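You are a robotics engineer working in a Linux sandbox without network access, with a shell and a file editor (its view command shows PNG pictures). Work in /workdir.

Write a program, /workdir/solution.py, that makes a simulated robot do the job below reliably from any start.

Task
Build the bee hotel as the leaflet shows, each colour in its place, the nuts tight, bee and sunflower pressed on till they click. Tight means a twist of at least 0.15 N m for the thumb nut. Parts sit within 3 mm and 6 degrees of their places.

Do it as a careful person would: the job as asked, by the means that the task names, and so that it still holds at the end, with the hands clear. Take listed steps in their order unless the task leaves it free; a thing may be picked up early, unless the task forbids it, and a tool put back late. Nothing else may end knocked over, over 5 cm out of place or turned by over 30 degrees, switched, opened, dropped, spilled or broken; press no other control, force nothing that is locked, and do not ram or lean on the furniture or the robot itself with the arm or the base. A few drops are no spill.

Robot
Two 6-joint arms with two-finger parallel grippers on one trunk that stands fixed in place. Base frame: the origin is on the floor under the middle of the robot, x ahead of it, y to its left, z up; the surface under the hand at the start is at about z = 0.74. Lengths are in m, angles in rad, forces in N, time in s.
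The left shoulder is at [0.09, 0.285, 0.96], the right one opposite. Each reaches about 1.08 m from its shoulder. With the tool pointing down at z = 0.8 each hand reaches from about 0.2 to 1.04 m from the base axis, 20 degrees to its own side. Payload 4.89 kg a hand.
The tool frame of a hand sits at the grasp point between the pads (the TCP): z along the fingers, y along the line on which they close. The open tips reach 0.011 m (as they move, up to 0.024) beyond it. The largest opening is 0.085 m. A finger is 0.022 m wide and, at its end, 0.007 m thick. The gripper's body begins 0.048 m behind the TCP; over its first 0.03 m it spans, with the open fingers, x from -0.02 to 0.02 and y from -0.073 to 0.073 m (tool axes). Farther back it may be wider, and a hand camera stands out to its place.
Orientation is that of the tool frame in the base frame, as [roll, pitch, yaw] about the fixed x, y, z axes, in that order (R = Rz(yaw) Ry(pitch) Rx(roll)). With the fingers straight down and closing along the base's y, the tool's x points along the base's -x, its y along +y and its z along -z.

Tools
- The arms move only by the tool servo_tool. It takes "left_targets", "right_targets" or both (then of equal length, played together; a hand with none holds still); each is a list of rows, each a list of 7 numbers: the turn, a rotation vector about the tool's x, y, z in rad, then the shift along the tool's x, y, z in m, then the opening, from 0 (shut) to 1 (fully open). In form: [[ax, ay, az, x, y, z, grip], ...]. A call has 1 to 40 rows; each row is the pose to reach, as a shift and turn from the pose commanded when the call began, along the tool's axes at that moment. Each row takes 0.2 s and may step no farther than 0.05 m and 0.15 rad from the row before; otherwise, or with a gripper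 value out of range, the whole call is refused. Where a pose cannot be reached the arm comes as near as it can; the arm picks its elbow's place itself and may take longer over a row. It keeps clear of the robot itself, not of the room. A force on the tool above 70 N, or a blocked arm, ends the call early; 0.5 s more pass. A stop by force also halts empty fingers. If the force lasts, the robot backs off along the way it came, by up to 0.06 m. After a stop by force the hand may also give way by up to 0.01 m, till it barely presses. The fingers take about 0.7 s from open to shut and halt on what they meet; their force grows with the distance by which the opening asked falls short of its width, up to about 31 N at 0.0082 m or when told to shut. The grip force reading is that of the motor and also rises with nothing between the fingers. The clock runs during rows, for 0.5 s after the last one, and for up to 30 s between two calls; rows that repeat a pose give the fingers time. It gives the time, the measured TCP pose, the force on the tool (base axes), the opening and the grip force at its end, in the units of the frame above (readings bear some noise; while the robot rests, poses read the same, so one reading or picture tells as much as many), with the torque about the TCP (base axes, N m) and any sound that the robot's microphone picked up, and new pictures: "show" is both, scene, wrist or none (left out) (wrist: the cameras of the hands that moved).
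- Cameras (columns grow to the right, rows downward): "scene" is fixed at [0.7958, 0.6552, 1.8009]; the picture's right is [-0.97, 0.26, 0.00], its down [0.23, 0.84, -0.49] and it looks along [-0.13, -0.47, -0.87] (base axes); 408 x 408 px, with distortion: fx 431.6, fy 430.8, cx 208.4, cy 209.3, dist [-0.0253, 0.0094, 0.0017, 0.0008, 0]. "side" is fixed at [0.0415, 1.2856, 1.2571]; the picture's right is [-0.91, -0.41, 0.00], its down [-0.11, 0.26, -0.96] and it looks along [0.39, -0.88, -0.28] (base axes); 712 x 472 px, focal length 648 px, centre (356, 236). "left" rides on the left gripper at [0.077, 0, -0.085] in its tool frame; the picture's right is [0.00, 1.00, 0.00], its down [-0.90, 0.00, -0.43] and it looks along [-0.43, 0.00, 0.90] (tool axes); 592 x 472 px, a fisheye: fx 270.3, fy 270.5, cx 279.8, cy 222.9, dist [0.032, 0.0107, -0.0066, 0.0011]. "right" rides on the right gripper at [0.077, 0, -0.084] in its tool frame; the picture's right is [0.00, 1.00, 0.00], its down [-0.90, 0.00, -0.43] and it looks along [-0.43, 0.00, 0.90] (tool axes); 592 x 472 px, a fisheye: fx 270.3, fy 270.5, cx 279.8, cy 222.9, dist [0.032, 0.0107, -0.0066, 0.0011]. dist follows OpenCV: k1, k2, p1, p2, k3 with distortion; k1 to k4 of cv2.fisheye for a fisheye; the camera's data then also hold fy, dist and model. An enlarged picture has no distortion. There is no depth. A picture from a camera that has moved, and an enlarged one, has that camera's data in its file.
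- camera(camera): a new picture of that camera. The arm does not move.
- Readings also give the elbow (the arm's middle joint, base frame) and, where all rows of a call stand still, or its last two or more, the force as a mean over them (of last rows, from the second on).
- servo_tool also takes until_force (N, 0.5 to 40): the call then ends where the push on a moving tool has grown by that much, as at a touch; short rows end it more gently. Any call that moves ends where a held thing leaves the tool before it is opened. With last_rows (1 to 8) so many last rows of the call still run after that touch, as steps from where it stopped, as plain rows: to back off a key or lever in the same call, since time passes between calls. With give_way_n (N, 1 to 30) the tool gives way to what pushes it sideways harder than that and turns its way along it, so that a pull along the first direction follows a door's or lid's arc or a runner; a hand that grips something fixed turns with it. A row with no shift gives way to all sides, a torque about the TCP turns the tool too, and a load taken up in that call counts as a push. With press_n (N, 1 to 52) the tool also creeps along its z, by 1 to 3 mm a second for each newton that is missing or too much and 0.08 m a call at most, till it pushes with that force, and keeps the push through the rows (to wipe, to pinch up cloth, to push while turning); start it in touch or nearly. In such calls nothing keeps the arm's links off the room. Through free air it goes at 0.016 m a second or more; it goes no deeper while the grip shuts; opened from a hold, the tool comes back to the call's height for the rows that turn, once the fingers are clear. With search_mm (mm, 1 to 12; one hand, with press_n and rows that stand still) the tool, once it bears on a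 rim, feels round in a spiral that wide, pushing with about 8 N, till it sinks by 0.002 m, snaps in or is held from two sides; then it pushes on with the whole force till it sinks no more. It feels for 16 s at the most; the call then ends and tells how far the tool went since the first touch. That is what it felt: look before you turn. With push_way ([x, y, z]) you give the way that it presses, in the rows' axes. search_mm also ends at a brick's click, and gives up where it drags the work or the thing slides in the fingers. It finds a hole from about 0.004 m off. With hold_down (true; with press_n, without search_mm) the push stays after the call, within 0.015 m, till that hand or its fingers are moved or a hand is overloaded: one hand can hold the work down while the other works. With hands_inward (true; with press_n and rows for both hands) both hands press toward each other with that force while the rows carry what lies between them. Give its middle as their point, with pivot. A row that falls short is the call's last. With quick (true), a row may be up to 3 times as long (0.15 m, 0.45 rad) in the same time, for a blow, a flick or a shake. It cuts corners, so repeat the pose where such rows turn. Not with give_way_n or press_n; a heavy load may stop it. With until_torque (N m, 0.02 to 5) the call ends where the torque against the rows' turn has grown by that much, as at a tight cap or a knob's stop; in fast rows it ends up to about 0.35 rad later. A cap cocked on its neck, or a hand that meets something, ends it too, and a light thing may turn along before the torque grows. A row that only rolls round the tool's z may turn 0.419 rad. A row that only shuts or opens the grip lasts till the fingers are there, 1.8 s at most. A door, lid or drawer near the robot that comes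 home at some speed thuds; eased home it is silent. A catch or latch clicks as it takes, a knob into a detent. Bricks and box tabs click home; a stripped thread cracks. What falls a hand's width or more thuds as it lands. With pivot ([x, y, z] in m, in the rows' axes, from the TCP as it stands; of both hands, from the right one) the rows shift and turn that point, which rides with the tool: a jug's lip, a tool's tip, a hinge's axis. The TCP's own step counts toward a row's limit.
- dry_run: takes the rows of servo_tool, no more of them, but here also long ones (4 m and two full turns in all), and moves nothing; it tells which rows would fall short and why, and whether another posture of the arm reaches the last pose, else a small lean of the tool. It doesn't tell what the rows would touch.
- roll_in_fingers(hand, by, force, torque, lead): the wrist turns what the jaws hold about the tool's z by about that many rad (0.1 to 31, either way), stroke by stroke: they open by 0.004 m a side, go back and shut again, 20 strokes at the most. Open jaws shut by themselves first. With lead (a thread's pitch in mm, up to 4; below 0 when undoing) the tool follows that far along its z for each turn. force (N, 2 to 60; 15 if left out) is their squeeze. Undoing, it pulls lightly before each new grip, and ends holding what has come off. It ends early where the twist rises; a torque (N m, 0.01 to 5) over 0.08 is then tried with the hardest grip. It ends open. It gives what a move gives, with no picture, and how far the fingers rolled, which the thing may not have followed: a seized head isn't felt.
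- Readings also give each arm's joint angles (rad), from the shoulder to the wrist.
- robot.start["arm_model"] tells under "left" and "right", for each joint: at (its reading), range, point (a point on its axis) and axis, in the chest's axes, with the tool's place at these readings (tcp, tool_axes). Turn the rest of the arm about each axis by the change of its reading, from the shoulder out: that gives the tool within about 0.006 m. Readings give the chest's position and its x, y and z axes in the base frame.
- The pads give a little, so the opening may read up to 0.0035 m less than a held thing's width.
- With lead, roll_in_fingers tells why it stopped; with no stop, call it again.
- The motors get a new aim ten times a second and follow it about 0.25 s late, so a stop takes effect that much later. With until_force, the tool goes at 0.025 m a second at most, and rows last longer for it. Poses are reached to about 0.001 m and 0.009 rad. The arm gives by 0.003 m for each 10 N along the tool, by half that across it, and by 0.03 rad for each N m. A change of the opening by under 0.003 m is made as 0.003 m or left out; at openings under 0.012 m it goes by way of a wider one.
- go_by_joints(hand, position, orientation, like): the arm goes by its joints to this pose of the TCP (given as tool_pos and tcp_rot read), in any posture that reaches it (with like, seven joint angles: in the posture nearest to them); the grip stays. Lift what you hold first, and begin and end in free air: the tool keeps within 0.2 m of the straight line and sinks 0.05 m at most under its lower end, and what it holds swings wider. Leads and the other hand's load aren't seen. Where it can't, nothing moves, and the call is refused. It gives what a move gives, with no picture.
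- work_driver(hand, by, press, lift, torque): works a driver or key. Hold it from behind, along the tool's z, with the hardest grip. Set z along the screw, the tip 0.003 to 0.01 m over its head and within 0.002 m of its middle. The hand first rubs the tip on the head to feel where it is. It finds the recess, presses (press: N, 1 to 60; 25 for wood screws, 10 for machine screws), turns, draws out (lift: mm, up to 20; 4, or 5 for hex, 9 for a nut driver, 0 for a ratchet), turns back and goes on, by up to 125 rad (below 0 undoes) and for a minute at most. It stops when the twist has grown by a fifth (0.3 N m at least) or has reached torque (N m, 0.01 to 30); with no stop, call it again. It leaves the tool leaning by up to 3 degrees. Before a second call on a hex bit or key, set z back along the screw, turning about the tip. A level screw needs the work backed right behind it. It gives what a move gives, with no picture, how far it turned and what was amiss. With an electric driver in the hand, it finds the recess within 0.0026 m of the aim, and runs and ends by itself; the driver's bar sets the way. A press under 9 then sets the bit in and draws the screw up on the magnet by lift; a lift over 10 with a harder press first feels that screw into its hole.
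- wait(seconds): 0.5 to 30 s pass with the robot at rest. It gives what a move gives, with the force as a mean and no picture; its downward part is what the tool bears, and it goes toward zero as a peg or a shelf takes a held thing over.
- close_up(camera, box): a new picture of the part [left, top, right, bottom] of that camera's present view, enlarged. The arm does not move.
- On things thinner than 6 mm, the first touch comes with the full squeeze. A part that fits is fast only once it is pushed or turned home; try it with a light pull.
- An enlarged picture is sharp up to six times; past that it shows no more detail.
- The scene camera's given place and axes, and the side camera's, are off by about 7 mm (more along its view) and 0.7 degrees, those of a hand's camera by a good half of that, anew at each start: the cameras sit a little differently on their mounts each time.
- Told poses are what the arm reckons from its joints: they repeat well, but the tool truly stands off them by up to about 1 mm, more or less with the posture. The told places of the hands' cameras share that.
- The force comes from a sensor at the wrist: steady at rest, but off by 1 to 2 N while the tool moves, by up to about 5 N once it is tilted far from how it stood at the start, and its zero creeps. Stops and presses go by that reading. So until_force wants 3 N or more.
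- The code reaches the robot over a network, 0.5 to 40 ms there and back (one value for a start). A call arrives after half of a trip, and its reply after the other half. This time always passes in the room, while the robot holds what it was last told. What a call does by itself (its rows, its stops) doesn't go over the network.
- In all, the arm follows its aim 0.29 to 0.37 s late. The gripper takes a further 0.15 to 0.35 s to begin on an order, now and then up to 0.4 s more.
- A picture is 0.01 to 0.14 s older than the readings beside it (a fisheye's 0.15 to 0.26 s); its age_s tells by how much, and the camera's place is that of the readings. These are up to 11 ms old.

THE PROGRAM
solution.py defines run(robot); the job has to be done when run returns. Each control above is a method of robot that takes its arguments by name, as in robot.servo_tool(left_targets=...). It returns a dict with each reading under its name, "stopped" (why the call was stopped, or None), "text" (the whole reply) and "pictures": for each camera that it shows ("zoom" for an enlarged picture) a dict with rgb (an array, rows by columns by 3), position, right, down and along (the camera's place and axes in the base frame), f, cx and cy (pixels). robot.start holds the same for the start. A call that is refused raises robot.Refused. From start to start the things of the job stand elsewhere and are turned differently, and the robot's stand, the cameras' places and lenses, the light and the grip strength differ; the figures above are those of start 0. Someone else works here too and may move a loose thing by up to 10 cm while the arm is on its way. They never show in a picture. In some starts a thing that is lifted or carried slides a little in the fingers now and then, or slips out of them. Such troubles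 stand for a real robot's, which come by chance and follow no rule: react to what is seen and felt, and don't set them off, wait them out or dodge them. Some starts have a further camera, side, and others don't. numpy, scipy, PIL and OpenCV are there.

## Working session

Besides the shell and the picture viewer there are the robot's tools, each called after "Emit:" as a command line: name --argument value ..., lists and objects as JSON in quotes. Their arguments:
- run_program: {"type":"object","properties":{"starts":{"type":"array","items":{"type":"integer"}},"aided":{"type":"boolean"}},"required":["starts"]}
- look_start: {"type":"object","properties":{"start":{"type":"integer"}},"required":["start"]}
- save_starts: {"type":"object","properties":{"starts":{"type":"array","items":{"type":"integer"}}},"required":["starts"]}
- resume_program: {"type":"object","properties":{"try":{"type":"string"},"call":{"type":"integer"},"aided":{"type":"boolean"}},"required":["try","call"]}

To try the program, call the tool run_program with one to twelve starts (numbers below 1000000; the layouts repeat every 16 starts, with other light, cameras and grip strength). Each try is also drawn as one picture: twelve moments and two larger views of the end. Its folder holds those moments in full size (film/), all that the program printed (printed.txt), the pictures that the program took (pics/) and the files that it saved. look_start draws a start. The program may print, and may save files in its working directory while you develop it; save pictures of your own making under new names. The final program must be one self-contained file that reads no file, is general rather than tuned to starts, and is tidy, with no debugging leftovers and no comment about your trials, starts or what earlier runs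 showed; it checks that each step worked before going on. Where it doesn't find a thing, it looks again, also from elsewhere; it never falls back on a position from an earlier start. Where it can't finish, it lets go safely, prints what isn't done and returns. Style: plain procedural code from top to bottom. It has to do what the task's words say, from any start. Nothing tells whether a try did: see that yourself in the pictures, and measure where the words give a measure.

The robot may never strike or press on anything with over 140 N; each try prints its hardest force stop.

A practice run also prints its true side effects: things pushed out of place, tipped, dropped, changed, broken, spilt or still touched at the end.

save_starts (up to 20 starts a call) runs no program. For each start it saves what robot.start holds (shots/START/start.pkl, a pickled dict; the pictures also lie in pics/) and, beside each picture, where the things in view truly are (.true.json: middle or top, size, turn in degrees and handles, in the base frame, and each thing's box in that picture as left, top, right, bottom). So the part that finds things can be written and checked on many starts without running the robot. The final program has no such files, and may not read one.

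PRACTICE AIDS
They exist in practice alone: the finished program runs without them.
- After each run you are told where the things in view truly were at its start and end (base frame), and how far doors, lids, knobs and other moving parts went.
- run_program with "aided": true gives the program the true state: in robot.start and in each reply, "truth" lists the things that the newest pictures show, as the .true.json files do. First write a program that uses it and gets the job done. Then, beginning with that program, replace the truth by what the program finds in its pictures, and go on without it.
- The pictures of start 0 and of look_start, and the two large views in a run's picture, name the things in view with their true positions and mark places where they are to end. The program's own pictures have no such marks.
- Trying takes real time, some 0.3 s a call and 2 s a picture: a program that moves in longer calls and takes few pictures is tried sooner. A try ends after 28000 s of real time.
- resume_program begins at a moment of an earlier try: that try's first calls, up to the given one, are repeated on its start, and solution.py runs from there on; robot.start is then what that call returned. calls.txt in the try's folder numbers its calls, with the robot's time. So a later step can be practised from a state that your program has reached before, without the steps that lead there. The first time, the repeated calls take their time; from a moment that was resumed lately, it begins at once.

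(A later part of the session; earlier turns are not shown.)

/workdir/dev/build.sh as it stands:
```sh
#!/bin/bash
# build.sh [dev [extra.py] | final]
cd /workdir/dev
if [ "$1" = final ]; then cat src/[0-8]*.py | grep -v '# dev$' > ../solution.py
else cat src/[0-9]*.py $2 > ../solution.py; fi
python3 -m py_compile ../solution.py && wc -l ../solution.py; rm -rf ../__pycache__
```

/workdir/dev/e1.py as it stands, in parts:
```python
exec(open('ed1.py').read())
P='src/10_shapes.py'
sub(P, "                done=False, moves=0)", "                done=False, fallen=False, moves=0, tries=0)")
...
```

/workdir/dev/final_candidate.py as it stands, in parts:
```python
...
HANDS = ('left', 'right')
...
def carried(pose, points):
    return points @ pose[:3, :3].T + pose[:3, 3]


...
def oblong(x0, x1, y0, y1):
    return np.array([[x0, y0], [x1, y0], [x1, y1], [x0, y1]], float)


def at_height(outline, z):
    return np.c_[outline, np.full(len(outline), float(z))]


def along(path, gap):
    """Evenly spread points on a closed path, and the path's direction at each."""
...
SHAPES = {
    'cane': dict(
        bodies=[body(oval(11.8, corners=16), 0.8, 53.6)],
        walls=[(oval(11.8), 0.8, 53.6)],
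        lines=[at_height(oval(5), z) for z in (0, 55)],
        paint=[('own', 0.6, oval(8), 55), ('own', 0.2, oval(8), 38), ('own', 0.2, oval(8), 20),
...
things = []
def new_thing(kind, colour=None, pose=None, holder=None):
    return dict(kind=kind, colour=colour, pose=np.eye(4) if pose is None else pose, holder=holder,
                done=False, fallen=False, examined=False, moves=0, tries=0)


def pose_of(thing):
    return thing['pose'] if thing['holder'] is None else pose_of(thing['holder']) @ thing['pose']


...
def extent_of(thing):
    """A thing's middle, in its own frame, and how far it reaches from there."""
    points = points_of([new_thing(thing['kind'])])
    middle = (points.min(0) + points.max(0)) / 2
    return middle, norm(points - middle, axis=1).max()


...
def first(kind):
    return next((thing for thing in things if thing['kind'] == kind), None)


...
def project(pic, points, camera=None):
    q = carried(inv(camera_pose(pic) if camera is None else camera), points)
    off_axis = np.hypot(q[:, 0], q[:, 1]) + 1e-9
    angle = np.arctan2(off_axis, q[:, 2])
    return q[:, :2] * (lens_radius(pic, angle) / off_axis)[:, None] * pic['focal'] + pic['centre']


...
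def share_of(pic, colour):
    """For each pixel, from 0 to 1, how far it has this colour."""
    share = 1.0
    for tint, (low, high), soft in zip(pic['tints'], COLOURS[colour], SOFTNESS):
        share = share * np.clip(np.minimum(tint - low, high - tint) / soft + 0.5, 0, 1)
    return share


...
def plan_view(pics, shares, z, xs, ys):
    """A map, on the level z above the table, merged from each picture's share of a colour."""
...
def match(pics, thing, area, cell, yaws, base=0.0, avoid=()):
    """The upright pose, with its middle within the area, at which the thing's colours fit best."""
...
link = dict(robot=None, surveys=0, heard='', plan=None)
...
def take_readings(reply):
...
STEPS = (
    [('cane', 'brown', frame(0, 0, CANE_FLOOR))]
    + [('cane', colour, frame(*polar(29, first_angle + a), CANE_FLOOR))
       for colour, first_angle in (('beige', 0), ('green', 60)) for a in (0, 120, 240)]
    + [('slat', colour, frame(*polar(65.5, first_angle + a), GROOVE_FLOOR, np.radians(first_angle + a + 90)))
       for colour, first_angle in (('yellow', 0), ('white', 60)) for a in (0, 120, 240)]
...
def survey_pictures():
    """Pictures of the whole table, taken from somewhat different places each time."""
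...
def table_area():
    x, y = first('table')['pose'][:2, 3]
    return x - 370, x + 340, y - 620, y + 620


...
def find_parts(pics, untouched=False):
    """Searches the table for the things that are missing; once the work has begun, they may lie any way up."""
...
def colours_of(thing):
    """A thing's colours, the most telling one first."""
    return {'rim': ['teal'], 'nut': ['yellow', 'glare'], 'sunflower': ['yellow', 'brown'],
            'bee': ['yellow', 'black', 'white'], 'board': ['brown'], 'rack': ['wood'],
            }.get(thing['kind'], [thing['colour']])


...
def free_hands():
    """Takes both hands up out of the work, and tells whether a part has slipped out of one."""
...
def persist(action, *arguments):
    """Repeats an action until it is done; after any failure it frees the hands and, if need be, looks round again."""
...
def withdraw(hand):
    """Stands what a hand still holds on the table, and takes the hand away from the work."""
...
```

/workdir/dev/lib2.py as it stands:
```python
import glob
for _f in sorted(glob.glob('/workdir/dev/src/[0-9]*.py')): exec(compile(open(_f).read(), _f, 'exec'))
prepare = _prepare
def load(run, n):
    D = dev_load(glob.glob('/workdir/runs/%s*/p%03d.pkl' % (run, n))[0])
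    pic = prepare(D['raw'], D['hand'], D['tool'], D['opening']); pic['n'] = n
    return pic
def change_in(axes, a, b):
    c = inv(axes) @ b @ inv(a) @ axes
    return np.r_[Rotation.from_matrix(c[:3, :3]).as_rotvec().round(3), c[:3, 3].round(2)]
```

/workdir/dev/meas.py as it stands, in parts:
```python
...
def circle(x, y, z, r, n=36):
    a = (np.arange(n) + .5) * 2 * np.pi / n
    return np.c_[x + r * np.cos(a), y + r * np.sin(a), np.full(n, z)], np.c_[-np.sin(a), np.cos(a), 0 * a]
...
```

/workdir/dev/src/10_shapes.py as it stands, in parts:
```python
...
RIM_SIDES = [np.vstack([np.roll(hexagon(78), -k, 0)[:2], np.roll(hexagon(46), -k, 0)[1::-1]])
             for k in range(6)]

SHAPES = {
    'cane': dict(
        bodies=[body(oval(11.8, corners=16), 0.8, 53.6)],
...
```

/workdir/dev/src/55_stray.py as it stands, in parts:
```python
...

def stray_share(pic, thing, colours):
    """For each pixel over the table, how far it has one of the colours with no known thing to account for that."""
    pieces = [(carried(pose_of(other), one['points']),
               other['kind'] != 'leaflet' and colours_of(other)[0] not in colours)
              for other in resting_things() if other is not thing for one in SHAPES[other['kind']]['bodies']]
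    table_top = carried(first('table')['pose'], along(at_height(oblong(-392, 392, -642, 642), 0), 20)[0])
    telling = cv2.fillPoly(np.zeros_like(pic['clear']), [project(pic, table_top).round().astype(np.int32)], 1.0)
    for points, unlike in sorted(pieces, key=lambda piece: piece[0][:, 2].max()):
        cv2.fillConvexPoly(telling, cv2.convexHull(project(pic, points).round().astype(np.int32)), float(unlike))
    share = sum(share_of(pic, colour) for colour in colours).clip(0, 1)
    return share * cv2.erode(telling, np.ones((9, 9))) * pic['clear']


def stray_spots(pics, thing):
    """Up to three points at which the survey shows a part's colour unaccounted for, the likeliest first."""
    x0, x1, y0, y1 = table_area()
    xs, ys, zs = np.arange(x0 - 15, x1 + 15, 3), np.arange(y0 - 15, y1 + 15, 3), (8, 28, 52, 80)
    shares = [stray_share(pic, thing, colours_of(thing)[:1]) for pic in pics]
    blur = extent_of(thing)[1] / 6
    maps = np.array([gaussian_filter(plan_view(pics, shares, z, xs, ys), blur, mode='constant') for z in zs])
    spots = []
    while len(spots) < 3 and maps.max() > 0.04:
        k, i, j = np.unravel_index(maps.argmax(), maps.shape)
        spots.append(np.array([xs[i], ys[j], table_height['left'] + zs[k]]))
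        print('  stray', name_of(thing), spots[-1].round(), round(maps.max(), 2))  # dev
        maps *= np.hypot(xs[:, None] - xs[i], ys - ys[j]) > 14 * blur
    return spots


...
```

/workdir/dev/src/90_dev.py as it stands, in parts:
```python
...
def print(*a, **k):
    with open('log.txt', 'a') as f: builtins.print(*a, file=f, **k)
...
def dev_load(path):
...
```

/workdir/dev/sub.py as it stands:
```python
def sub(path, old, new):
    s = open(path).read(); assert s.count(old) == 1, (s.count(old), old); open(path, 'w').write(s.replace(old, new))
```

View /tmp/q.png

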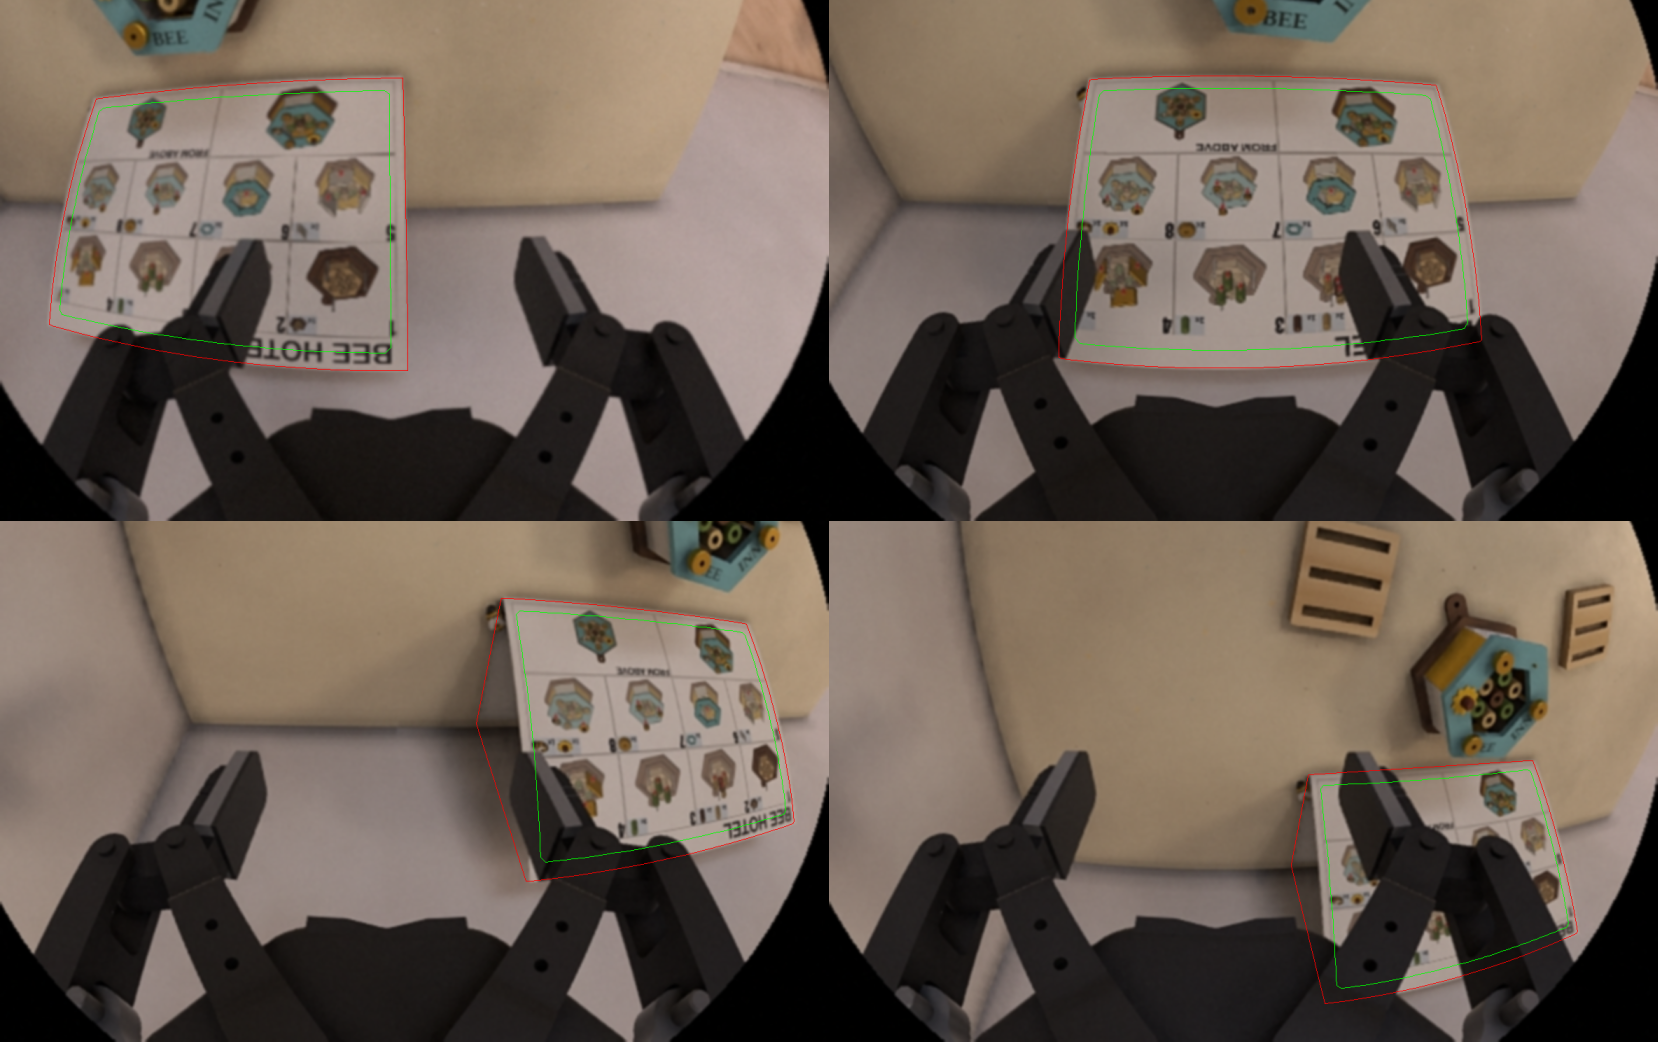

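```bash
cd /workdir/dev; cat > /tmp/q.py <<'EOF'
import sys
exec(open('/workdir/dev/lib2.py').read())
P = builtins.print
PRINT = along(np.array([[z * 0.577, y, z] for z, y in ((14, -196), (248, -196), (248, 196), (14, 196))]), 20)[0]
def telling_of(pic, thing, colours, small, k=9):
    pieces = [(carried(pose_of(other), PRINT if small and other['kind'] == 'leaflet' else one['points']),
               other['kind'] != 'leaflet' and colours_of(other)[0] not in colours)
              for other in resting_things() if other is not thing for one in SHAPES[other['kind']]['bodies']]
    table_top = carried(first('table')['pose'], along(at_height(oblong(-392, 392, -642, 642), 0), 20)[0])
    telling = cv2.fillPoly(np.zeros_like(pic['clear']), [project(pic, table_top).round().astype(np.int32)], 1.0)
    for points, unlike in sorted(pieces, key=lambda piece: piece[0][:, 2].max()):
        cv2.fillConvexPoly(telling, cv2.convexHull(project(pic, points).round().astype(np.int32)), float(unlike))
    return cv2.erode(telling, np.ones((k, k)))
for n0 in (132, 144, 156, 168):
    pics = [load('037_start105', n) for n in range(n0, n0 + 12)]
    thing = new_thing('bee'); things.append(thing)
    x0, x1, y0, y1 = table_area()
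    xs, ys, zs = np.arange(x0 - 15, x1 + 15, 3), np.arange(y0 - 15, y1 + 15, 3), (8, 28, 52, 80)
    blur = extent_of(thing)[1] / 6
    for name in ('small', 'small+norm', 'small+max'):
        tell = [telling_of(p, thing, ['yellow'], True) for p in pics]
        shares = [share_of(p, 'yellow') * t * p['clear'] for p, t in zip(pics, tell)]
        maps = np.array([gaussian_filter(plan_view(pics, shares, z, xs, ys), blur, mode='constant') for z in zs])
        if name == 'small+norm':
            seen = np.array([gaussian_filter(plan_view(pics, tell, z, xs, ys), blur, mode='constant') for z in zs])
            maps = maps / np.maximum(seen, 0.4)
        if name == 'small+max': continue
        out = []
        for _ in range(5):
            k, i, j = np.unravel_index(maps.argmax(), maps.shape)
            out.append('%.3f (%d %d %d)' % (maps.max(), xs[i], ys[j], zs[k]))
            maps *= np.hypot(xs[:, None] - xs[i], ys - ys[j]) > 14 * blur
        P(n0, name, ' '.join(out))
EOF
python3 /tmp/q.py; grep -h "stray bee" ../runs/02[2-9]*/log.txt ../runs/03[0-6]*/log.txt | awk '{print $NF}' | sort -n | tr '\n' ' '
```

```text
132 small 0.033 (728 -65 52) 0.032 (770 -80 8) 0.020 (668 -110 8) 0.015 (674 -167 28) 0.014 (659 -206 80)
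132 small+norm 0.075 (728 -65 52) 0.038 (767 -80 8) 0.033 (671 -185 52) 0.029 (671 -101 28) 0.021 (689 -50 80)
144 small 0.035 (680 -74 80) 0.033 (665 -116 8) 0.022 (908 -365 8) 0.017 (686 -215 80) 0.016 (740 -227 8)
144 small+norm 0.059 (671 -101 28) 0.038 (725 -224 28) 0.028 (686 -62 80) 0.028 (908 -365 8) 0.025 (683 -215 80)
156 small 0.031 (674 -212 80) 0.025 (749 -227 8) 0.024 (668 -170 28) 0.017 (671 -116 8) 0.014 (671 -74 80)
156 small+norm 0.059 (731 -224 28) 0.055 (671 -188 52) 0.025 (671 -101 28) 0.014 (671 -146 8) 0.013 (734 -182 80)
168 small 0.043 (731 -65 52) 0.034 (689 -221 80) 0.032 (770 -80 8) 0.032 (749 -224 8) 0.019 (692 -50 80)
168 small+norm 0.100 (731 -65 52) 0.070 (731 -224 28) 0.063 (686 -218 80) 0.037 (770 -80 8) 0.029 (671 -101 28)
0.04 0.04 0.05 0.05 0.05 0.06 0.06 0.06 0.06 0.06 0.06 0.07 0.07 0.07 0.07 0.07 0.07 0.07 0.07 0.08 0.08 0.08 0.08 0.09 0.09 0.09 0.09 0.1 0.1 0.1 0.1 0.1 0.11 0.11 0.12 0.12 0.32 0.34 0.36 0.38 0.38 0.4 0.4 0.41 0.45 0.46 0.48 0.51 0.51 0.52 0.53 
```

```bash
cd /workdir/dev; cp -r src src_old8; python3 - <<'EOF'
from sub import sub
s = open('src/55_stray.py').read()
a, b = s.index('def stray_share'), s.index('def stray_spots')
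s = s[:a] + '''def stray_share(pic, thing, colours):
    """For each pixel over the table, how far it has one of the colours with no known thing to account for that."""
    pieces = [(other, carried(pose_of(other), one['points']))
              for other in resting_things() if other is not thing for one in SHAPES[other['kind']]['bodies']]
    pieces.sort(key=lambda piece: (round(piece[1][:, 2].max() / 3), -norm(piece[1].mean(0) - pic['told'][:3, 3])))
    table_top = carried(first('table')['pose'], along(at_height(oblong(-392, 392, -642, 642), 0), 20)[0])
    share = 0.0
    for colour in colours:
        telling = cv2.fillPoly(np.zeros_like(pic['clear']), [project(pic, table_top).round().astype(np.int32)], 1.0)
        for other, points in pieces:
            if other['kind'] == 'leaflet' and colour not in ('white', 'black', 'glare'):
                points = carried(other['pose'], LEAFLET_PRINT)
            unlike = other['kind'] != 'leaflet' and colours_of(other)[0] not in colours
            cv2.fillConvexPoly(telling, cv2.convexHull(project(pic, points).round().astype(np.int32)), float(unlike))
        share += share_of(pic, colour) * cv2.erode(telling, np.ones((9, 9)))
    return share.clip(0, 1) * pic['clear']


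''' + s[b:]
open('src/55_stray.py', 'w').write(s)
sub('src/10_shapes.py', """             for k in range(6)]

SHAPES""", """             for k in range(6)]
LEAFLET_PRINT = along(np.array([[z * 0.577, y, z] for z, y in ((12, -200), (250, -200), (250, 200), (12, 200))]), 20)[0]

SHAPES""")
EOF
cat > t17.py <<'EOF'
# stray maps of all saved re-surveys: what the best spots are, for the part that was missing
import sys, re, os
exec(open('/workdir/dev/lib2.py').read())
P = builtins.print
def spots(pics, thing, count=4):
    x0, x1, y0, y1 = table_area()
    xs, ys, zs = np.arange(x0 - 15, x1 + 15, 3), np.arange(y0 - 15, y1 + 15, 3), (8, 28, 52, 80)
    shares = [stray_share(pic, thing, colours_of(thing)[:1]) for pic in pics]
    blur = extent_of(thing)[1] / 6
    maps = np.array([gaussian_filter(plan_view(pics, shares, z, xs, ys), blur, mode='constant') for z in zs])
    out = []
    for _ in range(count):
        k, i, j = np.unravel_index(maps.argmax(), maps.shape)
        out.append('%.3f (%d %d %d)' % (maps.max(), xs[i], ys[j], zs[k]))
        maps *= np.hypot(xs[:, None] - xs[i], ys - ys[j]) > 14 * blur
    return ' '.join(out)
if __name__ == '__main__':
  for n0 in (132, 144, 156, 168, 180, 192):
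    pics = [load('037_start105', n) for n in range(n0, n0 + 12)]
    thing = new_thing('bee'); things.append(thing)
    P(n0, spots(pics, thing, 5))
EOF
python3 t17.py
```

```text
132 0.007 (884 -350 52) 0.006 (716 -125 80) 0.003 (785 -101 8) 0.003 (869 -392 80) 0.002 (917 -377 8)
144 0.022 (908 -365 8) 0.011 (869 -380 80) 0.005 (734 -170 52) 0.002 (773 -185 28) 0.002 (785 -110 8)
156 0.010 (734 -188 80) 0.008 (893 -365 28) 0.002 (842 -371 80) 0.002 (773 -110 8) 0.002 (719 -140 80)
168 0.014 (737 -188 52) 0.007 (905 -368 8) 0.004 (779 -185 8) 0.004 (869 -389 80) 0.004 (716 -125 80)
180 0.009 (908 -368 8) 0.007 (734 -188 80) 0.003 (869 -383 80) 0.002 (770 -125 28) 0.002 (728 -119 80)
192 0.030 (905 -362 8) 0.022 (842 -377 80) 0.016 (737 -188 80) 0.009 (779 -191 8) 0.003 (863 -335 80)
```

```bash
cd /workdir/dev; sed -i 's/maps.max() > 0.04:/maps.max() > 0.005:/' src/55_stray.py; cat > t18.py <<'EOF'
import sys
args = sys.argv[1:]; __name__ = 'lib'
exec(open('/workdir/dev/t17.py').read())
for pat in args:
  for f in sorted(glob.glob('/workdir/runs/%s_start*/log.txt' % pat)):
    d = os.path.dirname(f); name = os.path.basename(d)
    if name == '037_start105': continue
    L = open(f).read().split('\n')
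    for i, l in enumerate(L):
        m = re.match(r'  examine (.*) share ([\d.]+) hits \d+ middle \[(.*?)\].*\(x(\d+)', l)
        if not m or not any('stray' in L[j] for j in range(max(0, i - 7), i)) or float(m.group(2)) < 0.6: continue
        ex = pickle.load(open('%s/ex%s.pkl' % (d, m.group(4)), 'rb'))
        ns = range(ex['ns'][0] - 1, max(0, ex['ns'][0] - 30), -1)
        wide = [n for n in ns if pickle.load(open('%s/p%03d.pkl' % (d, n), 'rb'))['raw']['rgb'].shape[:2] == (472, 592) and 'dist' in pickle.load(open('%s/p%03d.pkl' % (d, n), 'rb'))['raw']][:12][::-1]
        if len(wide) < 12: continue
        pics = [load(name, n) for n in wide]
        dev_load('%s/p%03d.pkl' % (d, ex['ns'][0])); thing = things[ex['at']]
        P(name[:3], name[9:], m.group(1), np.array(m.group(3).split(), float).round().astype(int), '|', spots(pics, thing, 3), flush=True)
EOF
python3 t18.py 026 027 028 029 > /tmp/m1.txt 2>&1 & python3 t18.py 030 033 036 037 > /tmp/m2.txt 2>&1; wait; cat /tmp/m1.txt /tmp/m2.txt | cut -c1-150
```

```text
026 0 nut [502 250   8] | 0.712 (501 250 8) 0.147 (513 214 80) 0.116 (477 214 80)
026 0 sunflower [ 462 -259    9] | 0.703 (459 -263 8) 0.239 (459 -302 80) 0.129 (495 -293 80)
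026 0 bee [ 453 -171    7] | 0.059 (450 -164 8) 0.020 (477 -113 80) 0.012 (723 496 52)
026 0 sunflower [ 317 -335    7] | 0.499 (324 -332 8) 0.367 (441 -188 8) 0.182 (333 -296 80)
026 0 bee [ 443 -185    8] | 0.317 (441 -188 8) 0.067 (432 -233 80) 0.039 (426 -137 80)
026 0 nut [444 266   8] | 0.738 (444 265 8) 0.226 (438 226 80) 0.146 (474 283 80)
026 0 rim [ 470 -420    7] | 0.404 (477 -428 8) 0.021 (435 -221 80) 0.003 (636 -287 80)
026 12 nut [ 508 -163    7] | 0.740 (508 -163 8) 0.111 (517 -124 80) 0.093 (508 -199 52)
026 12 sunflower [475 260   7] | 0.631 (475 260 8) 0.166 (463 224 80) 0.158 (502 287 80)
026 12 bee [511 245   7] | 0.094 (517 242 8) 0.023 (661 251 52) 0.019 (538 278 80)
026 12 sunflower [ 497 -298    7] | 0.634 (493 -295 8) 0.445 (463 260 8) 0.158 (505 -331 80)
026 12 bee [462 262   9] | 0.383 (463 260 8) 0.045 (442 224 80) 0.032 (484 224 80)
026 12 nut [ 554 -148    8] | 0.721 (553 -148 8) 0.118 (559 -112 80) 0.098 (520 -160 80)
026 3 nut [ 590 -254   14] | 0.586 (590 -256 8) 0.114 (557 -247 80) 0.097 (587 -295 80)
026 3 sunflower [500 297   7] | 0.613 (500 293 8) 0.418 (449 317 8) 0.150 (521 323 80)
026 3 bee [448 317   8] | 0.359 (449 317 8) 0.102 (446 275 80) 0.026 (488 281 80)
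026 3 bee [488 407   8] | 0.375 (488 407 8) 0.038 (470 356 80) 0.018 (449 392 80)
026 3 sunflower [495 293   8] | 0.613 (494 287 8) 0.475 (500 248 8) 0.102 (524 308 80)
026 3 bee [500 247   8] | 0.407 (500 248 8) 0.059 (485 209 80) 0.029 (527 215 80)
026 3 nut [ 540 -225    8] | 0.727 (539 -226 8) 0.141 (548 -262 80) 0.116 (512 -205 80)
026 7 nut [644 148   7] | 0.719 (642 145 8) 0.205 (630 181 80) 0.113 (597 130 80)
026 7 sunflower [ 574 -181    7] | 0.594 (570 -179 8) 0.465 (639 -95 8) 0.127 (570 -218 52)
026 7 bee [640 -94   9] | 0.405 (639 -95 8) 0.065 (633 -53 80) 0.058 (600 -110 80)
026 7 sunflower [ 669 -126   21] | 0.844 (669 -128 8) 0.186 (633 -137 80) 0.142 (660 -92 52)
026 7 bee [ 647 -194    7] | 0.096 (645 -194 8) 0.024 (630 -245 80) 0.021 (639 -152 52)
026 7 sunflower [ 669 -126    8] | 0.838 (672 -128 8) 0.505 (651 148 8) 0.213 (654 -95 80)
026 7 nut [652 148  13] | 0.551 (651 148 8) 0.142 (639 181 80) 0.105 (612 133 80)
026 7 sunflower [ 513 -191    8] | 0.829 (513 -191 8) 0.146 (498 -233 80) 0.125 (513 -152 52)
026 7 sunflower [ 467 -182    8] | 0.580 (465 -179 8) 0.120 (465 -218 52) 0.108 (474 -143 52)
027 56 sunflower [ 770 -347    7] | 0.625 (766 -346 8) 0.161 (748 -379 80) 0.140 (745 -316 80)
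027 58 bee [542  10   7] | 0.077 (545 16 8) 0.020 (530 55 52) 0.017 (767 -14 52)
027 59 green cane [670  36  27] | 0.463 (671 34 28) 0.059 (629 88 80) 0.043 (644 -29 80)
027 59 rim [ 754 -170   90] | 0.423 (761 -167 80) 0.027 (866 -350 8) 0.022 (842 28 8)
027 60 rim [ 831 -563    8] | 0.419 (839 -573 8) 0.048 (707 -408 80) 0.005 (629 -606 80)
027 61 nut [608 143   5] | 0.670 (607 140 8) 0.118 (574 131 80) 0.113 (607 191 80)
027 61 nut [591 173   5] | 0.719 (592 173 8) 0.457 (1063 347 80) 0.432 (1096 356 52)
028 63 beige cane [812 243  27] | 0.476 (813 243 28) 0.372 (639 141 8) 0.294 (606 81 8)
028 63 green cane [790   3  27] | 0.510 (789 3 28) 0.050 (762 66 80) 0.041 (756 -57 80)
028 63 yellow slat [607  99  41] | 0.319 (615 99 28) 0.010 (582 -18 80) 0.010 (648 216 8)
028 63 yellow slat [614  99  40] | 0.293 (615 99 28) 0.013 (648 216 8) 0.008 (582 -18 80)
028 64 beige cane [664 344  27] | 0.430 (662 342 28) 0.388 (611 183 8) 0.370 (680 192 8)
028 64 rim [556 -72  58] | 0.398 (545 -87 28) 0.023 (599 117 8) 0.003 (395 63 8)
028 65 rim [ 962 -588    8] | 0.425 (975 -594 8) 0.063 (843 -429 80) 0.017 (765 -627 80)
028 65 nut [832 151   7] | 0.756 (831 150 8) 0.139 (813 180 52) 0.123 (792 144 80)
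028 65 nut [616 170   8] | 0.721 (615 168 8) 0.166 (603 210 80) 0.116 (570 156 80)
028 68 rim [ 925 -569    8] | 0.428 (938 -577 8) 0.057 (806 -412 80) 0.021 (728 -610 80)
028 68 nut [775 183   7] | 0.757 (776 182 8) 0.134 (743 170 80) 0.129 (767 221 80)
028 68 nut [827  78   7] | 0.776 (827 77 8) 0.165 (794 86 80) 0.159 (806 50 52)
029 70 green cane [568 254  28] | 0.464 (568 254 28) 0.048 (553 188 80) 0.028 (583 320 8)
029 70 rim [ 588 -556    8] | 0.411 (592 -574 8) 0.032 (550 -367 80) 0.004 (391 -508 80)
029 71 nut [568  94   7] | 0.730 (568 94 8) 0.128 (535 85 80) 0.117 (568 136 80)
029 74 nut [ 554 -148    7] | 0.734 (553 -148 8) 0.128 (559 -112 80) 0.115 (520 -160 80)
029 76 nut [414 221   7] | 0.758 (413 221 8) 0.218 (410 185 80) 0.153 (440 242 80)
029 77 rim [ 702 -422    8] | 0.404 (706 -427 8) 0.025 (625 -232 80) 0.006 (496 -406 80)
030 78 nut [850 108   7] | 0.775 (849 107 8) 0.185 (816 98 80) 0.141 (822 152 80)
030 80 nut [682 258   7] | 0.726 (681 257 8) 0.128 (684 221 80) 0.110 (630 272 80)
030 82 rim [ 864 -354    8] | 0.415 (874 -355 8) 0.032 (742 -190 80) 0.018 (667 -397 80)
030 82 nut [835 257   7] | 0.766 (835 257 8) 0.182 (814 284 80) 0.160 (817 227 80)
033 86 nut [870 -92   7] | 0.713 (868 -93 8) 0.210 (838 -114 80) 0.197 (838 -63 80)
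033 87 nut [832 150   7] | 0.750 (831 150 8) 0.181 (807 186 80) 0.180 (804 129 80)
033 87 bee [ 719 -239    7] | 0.092 (714 -243 8) 0.022 (663 -222 80) 0.015 (696 -282 80)
033 88 bee [ 892 -352    7] | 0.125 (886 -352 8) 0.038 (856 -385 80) 0.036 (856 -319 80)
033 92 rim [ 748 -530    7] | 0.413 (731 -528 28) 0.016 (677 -324 80) 0.005 (527 -474 80)
033 93 nut [646 110   6] | 0.732 (648 109 8) 0.129 (609 109 80) 0.115 (639 76 52)
036 96 nut [798  38   6] | 0.752 (800 37 8) 0.132 (782 7 52) 0.123 (764 40 52)
036 98 bee [ 517 -321    8] | 0.090 (520 -323 8) 0.017 (535 -362 80) 0.017 (487 -296 80)
037 102 rim [ 636 -523    8] | 0.407 (646 -529 8) 0.027 (565 -334 80) 0.007 (436 -502 80)
037 108 yellow slat [811 114  51] | 0.470 (811 114 52) 0.031 (862 225 8) 0.018 (862 3 8)
037 108 nut [446 308   7] | 0.699 (445 306 8) 0.247 (445 270 80) 0.095 (481 273 80)
```

```bash
cd /workdir/dev; ls ../runs/037_start105/ | grep state | sed -n '19,23p'; cat > x11.py <<'EOF'
# practice only: go on with the last step from a saved state
def run(robot):
    link['robot'] = robot
    dev_load('/workdir/runs/037_start105/state0507.pkl')
    link['surveys'] = 1
    take_readings(robot.start)
    try:
        free_hands(); find_parts(survey_pictures())
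        persist(fit, *STEPS[-1])
        print('built')
    except Trouble as t:
        print('stopped', t)
    for hand in HANDS:
        withdraw(hand)
EOF
./build.sh dev x11.py
```

```text
state0499.pkl
state0507.pkl
state0537.pkl
state0565.pkl
state0593.pkl
1986 ../solution.py
```

Emit:
resume_program --try "037_start105" --call 507

```text
start 105: the program ran to its end; ended at 3139 s after 813 calls; force stops 0; side effects: none; picture: runs/038_start105/film.png
truly, at the start (base frame, m): hexagon back board middle [0.725, -0.151, 0.785], turned 115.0 degrees; brown bamboo cane middle [0.454, 0.02, 0.767], turned 77.0 degrees; beige bamboo cane middle [0.726, 0.371, 0.767], turned 167.0 degrees; green bamboo cane middle [0.517, 0.185, 0.767], turned -157.0 degrees; beige bamboo cane middle [0.969, 0.187, 0.767], turned -165.0 degrees; green bamboo cane middle [0.424, 0.231, 0.767], turned 158.0 degrees; beige bamboo cane middle [0.775, 0.396, 0.767], turned -152.0 degrees; green bamboo cane middle [0.53, 0.123, 0.767], turned -119.0 degrees; yellow wall slat middle [0.602, 0.065, 0.781], turned -76.0 degrees; yellow wall slat middle [0.642, 0.075, 0.781], turned -76.0 degrees; yellow wall slat middle [0.683, 0.086, 0.781], turned -76.0 degrees; white wall slat middle [0.577, -0.342, 0.781], turned -97.0 degrees; white wall slat middle [0.618, -0.347, 0.781], turned -97.0 degrees; white wall slat middle [0.66, -0.352, 0.781], turned -97.0 degrees; hexagon rim middle [0.624, -0.54, 0.747], turned -123.0 degrees; thumb nut middle [0.536, -0.162, 0.747], turned 149.0 degrees
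truly, at the end (base frame, m): hexagon back board middle [0.724, -0.151, 0.785], turned 116.0 degrees; brown bamboo cane middle [0.736, -0.145, 0.783], turned 72.0 degrees; beige bamboo cane middle [0.723, -0.119, 0.783], turned 74.0 degrees; green bamboo cane middle [0.749, -0.172, 0.783], turned -174.0 degrees; beige bamboo cane middle [0.765, -0.148, 0.783], turned -151.0 degrees; green bamboo cane middle [0.707, -0.143, 0.783], turned 98.0 degrees; beige bamboo cane middle [0.72, -0.17, 0.783], turned -111.0 degrees; green bamboo cane middle [0.752, -0.121, 0.783], turned 166.0 degrees; yellow wall slat middle [0.707, -0.087, 0.779], turned -155.0 degrees; yellow wall slat middle [0.699, -0.2, 0.779], turned -34.0 degrees; yellow wall slat middle [0.801, -0.15, 0.779], turned 86.0 degrees; white wall slat middle [0.671, -0.141, 0.779], turned -94.0 degrees; white wall slat middle [0.765, -0.204, 0.779], turned 26.0 degrees; white wall slat middle [0.773, -0.091, 0.779], turned 146.0 degrees; hexagon rim middle [0.736, -0.145, 0.819], turned 116.0 degrees; thumb nut middle [0.681, -0.172, 0.828], turned 139.0 degrees
```

```bash
cd /workdir; grep -vE "find (yellow|white|board)|state at|\(v|shares" runs/038_start105/log.txt | cut -c1-170 | head -50; grep -vE "find (yellow|white|board)|state at|\(v|shares" runs/038_start105/log.txt | tail -3 | cut -c1-170; ls runs/038_start105 | grep '^x' | head -30 | tr '\n' ' '
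```

```text
  stray bee [ 734. -188.  792.] 0.02
  stray bee [ 896. -371.  768.] 0.01
  stray bee [ 728. -116.  748.] 0.01
  hotel share 0.96 hits 1058 [ 1.29  2.14 -0.33] -0.06 [ 0.0001 -0.0001]
 0. 0. 0. 0. 0. 0.]
  examine bee share 0.00 hits 0 middle [ 773.2 -168.9   29.7] lean 0.14 up in part [-0.11  0.08  0.99] (x018 call 41)
  0.34  0.46  0.32]
  examine bee share 0.95 hits 224 middle [ 913.1 -360.7    9.1] lean 0.23 up in part [-0.16 -0.16  0.97] (x023 call 52)
Trouble: no hand can get at the bee.
  stray bee [ 905. -365.  748.] 0.02
  stray bee [ 737. -188.  820.] 0.01
  stray bee [ 866. -380.  820.] 0.01
  examine bee share 0.94 hits 219 middle [ 913.  -360.8    8.8] lean 0.23 up in part [-0.16 -0.16  0.97] (x040 call 90)
Trouble: no hand can get at the bee.
  stray bee [ 908. -365.  748.] 0.01
  stray bee [ 866. -380.  820.] 0.01
  stray bee [ 734. -188.  820.] 0.01
  examine bee share 0.91 hits 183 middle [ 913.1 -361.1    9.1] lean 0.21 up in part [-0.14 -0.15  0.98] (x057 call 128)
Trouble: no hand can get at the bee.
  stray bee [ 734. -188.  792.] 0.01
  stray bee [ 884. -350.  792.] 0.01
  hotel share 0.95 hits 1050 [ 2.41  1.91 -0.27] -0.0 [-0.0004 -0.    ]
 0.   0.   0.   0.   0.   0.   0.   0.   0.   0.   0.   0.   0.   0.   0.   0.   0.   0.   0.   0.   0.   0.   0.   0.   0.   0.   0.   0.   0.   0.   0.   0.   0.  ]
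  examine bee share 0.46 hits 63 middle [ 772.8 -165.4   52.2] lean 1.38 up in part [-0.98  0.01  0.19] (x075 call 167)
  examine bee share 0.92 hits 211 middle [ 913.1 -360.8    9.4] lean 0.24 up in part [-0.16 -0.17  0.97] (x080 call 178)
Trouble: no hand can get at the bee.
  stray bee [ 734. -194.  792.] 0.02
  stray bee [ 908. -368.  748.] 0.02
  stray bee [ 866. -377.  820.] 0.01
  hotel share 0.95 hits 1044 [ 1.68  1.69 -0.27] -0.0 [-0.      0.0002]
 0.   0.   0.   0.   0.   0.   0.   0.   0.   0.   0.   0.   0.   0.   0.   0.   0.   0.   0.   0.   0.   0.   0.   0.   0.   0.   0.   0.   0.   0.   0.   0.   0.  ]
  examine bee share 0.51 hits 55 middle [ 770.5 -160.8   57.5] lean 1.99 up in part [-0.83 -0.39 -0.41] (x098 call 217)
  examine bee share 0.92 hits 217 middle [ 913.1 -360.9    9.1] lean 0.22 up in part [-0.15 -0.16  0.97] (x103 call 228)
Trouble: no hand can get at the bee.
  stray bee [ 890. -362.  768.] 0.01
  stray bee [ 839. -377.  820.] 0.01
  0.16  0.52  0.57]
  examine bee share 0.92 hits 221 middle [ 913.1 -360.9    9.1] lean 0.22 up in part [-0.15 -0.16  0.97] (x120 call 266)
Trouble: no hand can get at the bee.
  stray bee [ 908. -368.  748.] 0.01
  stray bee [ 872. -389.  820.] 0.01
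  examine bee share 0.92 hits 218 middle [ 913.2 -360.8    9.1] lean 0.24 up in part [-0.16 -0.17  0.97] (x137 call 304)
Trouble: no hand can get at the bee.
  stray bee [ 893. -368.  768.] 0.01
  examine bee share 0.63 hits 185 middle [ 910.8 -362.1   13.5] lean 1.32 up in part [-0.36  0.9   0.24] (x154 call 342)
Trouble: no hand can get at the bee.
  stray bee [ 905. -368.  748.] 0.01
  examine bee share 0.91 hits 215 middle [ 913.1 -360.9    8.8] lean 0.23 up in part [-0.15 -0.16  0.97] (x171 call 380)
Trouble: no hand can get at the bee.
  stray bee [ 899. -371.  768.] 0.01
  examine bee share 0.92 hits 221 middle [ 913.2 -361.     9.1] lean 0.22 up in part [-0.15 -0.16  0.98] (x364 call 811)
Trouble: no hand can get at the bee.
stopped no hand can get at the bee
x018.jpg x023.jpg x040.jpg x057.jpg x075.jpg x080.jpg x098.jpg x103.jpg x120.jpg x137.jpg x154.jpg x171.jpg x188.jpg x205.jpg x222.jpg x240.jpg x258.jpg x263.jpg x280.jpg x297.jpg x315.jpg x320.jpg x325.jpg x330.jpg x347.jpg x364.jpg 
```

```bash
cd /workdir; sed -n '120,180p' dev/src/30_arms.py; sed -n '23,37p' dev/src/20_vision.py
```

```text
def resting_things():
    return [thing for thing in things if all(thing['holder'] is not state for state in hands.values())]


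def boxes_with_load(hand):
    """The hand's boxes, and one around what it holds."""
    boxes = gripper_boxes(max(hands[hand]['opening'], hands[hand]['asked']))
    for thing in load_of(hands[hand]):
        corners = carried(thing['pose'], np.vstack([one['corners'] for one in SHAPES[thing['kind']]['bodies']]))
        boxes = np.vstack([boxes, np.c_[corners.min(0), corners.max(0)].ravel()])
    return boxes


def corners_of(tool, boxes):
    return carried(tool, np.vstack([boxes[:, [i, j, k]] for i in (0, 1) for j in (2, 3) for k in (4, 5)]))


def clearance(hand, tool, boxes, points):
    """The least gap, up to 40 mm, from the hand and wrist to these points, the table top and the walls."""
    local = carried(inv(tool), points)
    local = local[(norm(local[:, :2], axis=1) < 170) & (local[:, 2] < boxes[:, 5].max() + 40)]
    gaps = [norm(np.maximum(boxes[:, None, ::2] - local, local - boxes[:, None, 1::2]).clip(0), axis=2).min(initial=40)]
    gaps.append(corners_of(tool, boxes[6:15])[:, 2].min() - table_height[hand])
    housings = posture(hand, tool)[3]
    gaps.append(housings[:, 2].min() - table_height[hand] - 90)
    tall = points[points[:, 2] > housings[:, 2].min() - 110]
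    gaps.append(norm(tall - housings[:, None], axis=2).min(initial=200) - 68)
    if first('table'):
        walls = first('table')['pose'][:2, 3] * [1, -1] + [400, 650]
        gaps.append((walls - corners_of(tool, boxes)[:, :2] * [1, -1]).min())
        gaps.append((walls - housings[:, :2] * [1, -1]).min() - 68)
    return min(gaps)


def at_carry_height(hand, tool, boxes, height=CARRY_HEIGHT):
    return raised(tool, max(0.0, table_height[hand] + height - corners_of(tool, boxes)[:, 2].min()))


def way_to(hand, goal):
    """Poses that lead up, over the things on the table, and down to the goal."""
    start, boxes, points = tool_of(hand), boxes_with_load(hand), points_of(resting_things())
    best = -np.inf, None
    for height, pull in ((0, 0), (0, 60), (0, 140), (50, 0), (50, 140), (170, 0), (170, 220)):
        ends = [at_carry_height(hand, pose, boxes) for pose in (start, goal)]
        vias = [at_carry_height(hand, pose, boxes, CARRY_HEIGHT + height) for pose in ends]
        for via in vias:
            inward = hands[hand]['shoulder'][:2] - via[:2, 3]
            via[:2, 3] += inward / norm(inward) * min(pull, max(0.0, norm(inward) - 480))
        stops = [ends[0], *vias, ends[1]] if height or pull else ends
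        across = [pose for a, b in zip(stops, stops[1:]) for pose in between(hand, a, b, 40)]
        if all(reaches(hand, pose, -5) for pose in across):
            gap = min(clearance(hand, pose, boxes, points) for pose in across)
            if gap > best[0]:
                best = gap, between(hand, start, ends[0], 30) + [ends[0]] + across + between(hand, ends[1], goal, 30)
            if gap > 14:
                break
    if best[0] < 3:
        raise Trouble(f'the {hand} hand has no clear way')
    return best[1]


def fingertip_reach(opening):
    """How far the fingertips stand beyond the TCP; the fingers swing on 57 mm links."""
    return np.sqrt(57.1 ** 2 - (opening / 2 - 4.9) ** 2) - 32.5


def gripper_boxes(opening):
    """The hand as boxes (x0, x1, y0, y1, z0, z1) in the tool frame, from the two pads back to the wrist."""
    tip, y = fingertip_reach(opening), opening / 2
    finger = [(11, y, y + 7, tip - 38, tip), (8, y, y + 13, tip - 38, tip - 6), (13, y, y + 19, tip - 44, tip - 34),
              (15, y, y + 32, tip - 60, tip - 42), (20, min(y, 10), min(y + 48, 70), tip - 76, tip - 56)]
    return np.array([[-x, x, *sorted((side * y0, side * y1)), z0, z1]
                     for x, y0, y1, z0, z1 in finger for side in (1, -1)]
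                    + [[-20, 20, -72, 72, -100, -48], [-42, 42, -44, 44, -190, -96], [-60, 60, -60, 60, -310, -180],
                       [62, 99, -14, 14, -118, -81], [-56, -30, -17, 17, -122, -79]])
```

View /workdir/runs/038_start105/x023.jpg

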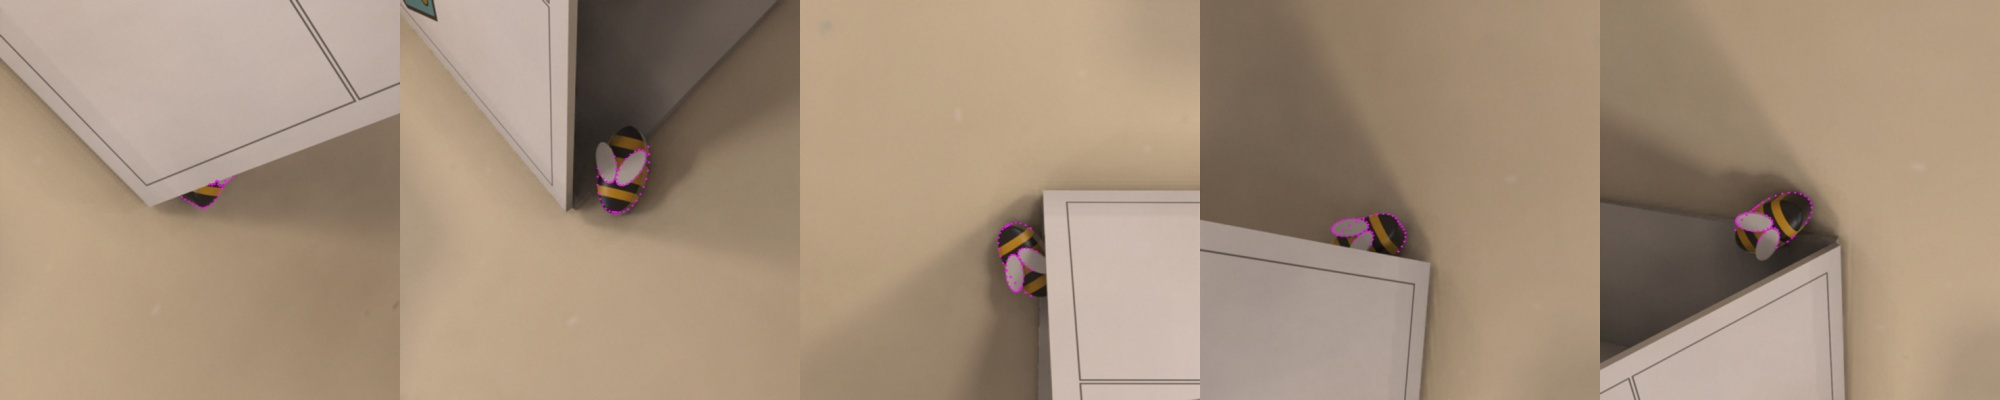

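```bash
cd /workdir/dev; cat > /tmp/q.py <<'EOF'
import sys
exec(open('/workdir/dev/lib2.py').read())
P = builtins.print
ims = []
for run_, ns in (('037_start105', range(132, 400)),):
    best = []
    for n in ns:
        try: D = pickle.load(open('/workdir/runs/%s/p%03d.pkl' % (run_, n), 'rb'))
        except Exception: continue
        if 'dist' in D['raw'] and D['tool'][0, 3] > 770: best.append((D['tool'][1, 3], n))
    best.sort()
    for y, n in (best[0], best[-1]):
        p = load(run_, n); lf = first('leaflet')
        side = -1 if y < 0 else 1
        u = project(p, carried(lf['pose'], np.array([[100., side * 211, 70]])))[0]
        im = np.ascontiguousarray((255 * (p['rgb'][..., ::-1] / 255.) ** 0.7).astype(np.uint8))
        M = np.float32([[3, 0, 330 - 3*u[0]], [0, 3, 330 - 3*u[1]]])
        im = cv2.warpAffine(im, M, (660, 660), flags=cv2.INTER_CUBIC)
        for x in (0, 50, 100, 150, 200):
            v = project(p, carried(lf['pose'], np.array([[x, side * 211, 0.]])))[0]
            cv2.circle(im, tuple((3*(v-u)+330).astype(int)), 3, (0, 0, 255), 1)
        ims.append(im)
cv2.imwrite('/tmp/q.png', np.hstack(ims))
EOF
python3 /tmp/q.py; grep -n "'leaflet'" src/*.py | cut -c1-170
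```

```text
src/10_shapes.py:183:    'leaflet': dict(
src/50_look.py:41:    'table': (10, [0], 0.4), 'leaflet': (5, range(-12, 13, 2), 0.4), 'board': (4, range(0, 360, 6), 0.22),
src/50_look.py:68:    for kind in ('table', 'leaflet', 'board'):
src/55_stray.py:20:            if other['kind'] == 'leaflet' and colour not in ('white', 'black', 'glare'):
src/55_stray.py:22:            unlike = other['kind'] != 'leaflet' and colours_of(other)[0] not in colours
src/90_dev.py:27:        if t['kind'] in ('table', 'leaflet') or t['done']: continue
```

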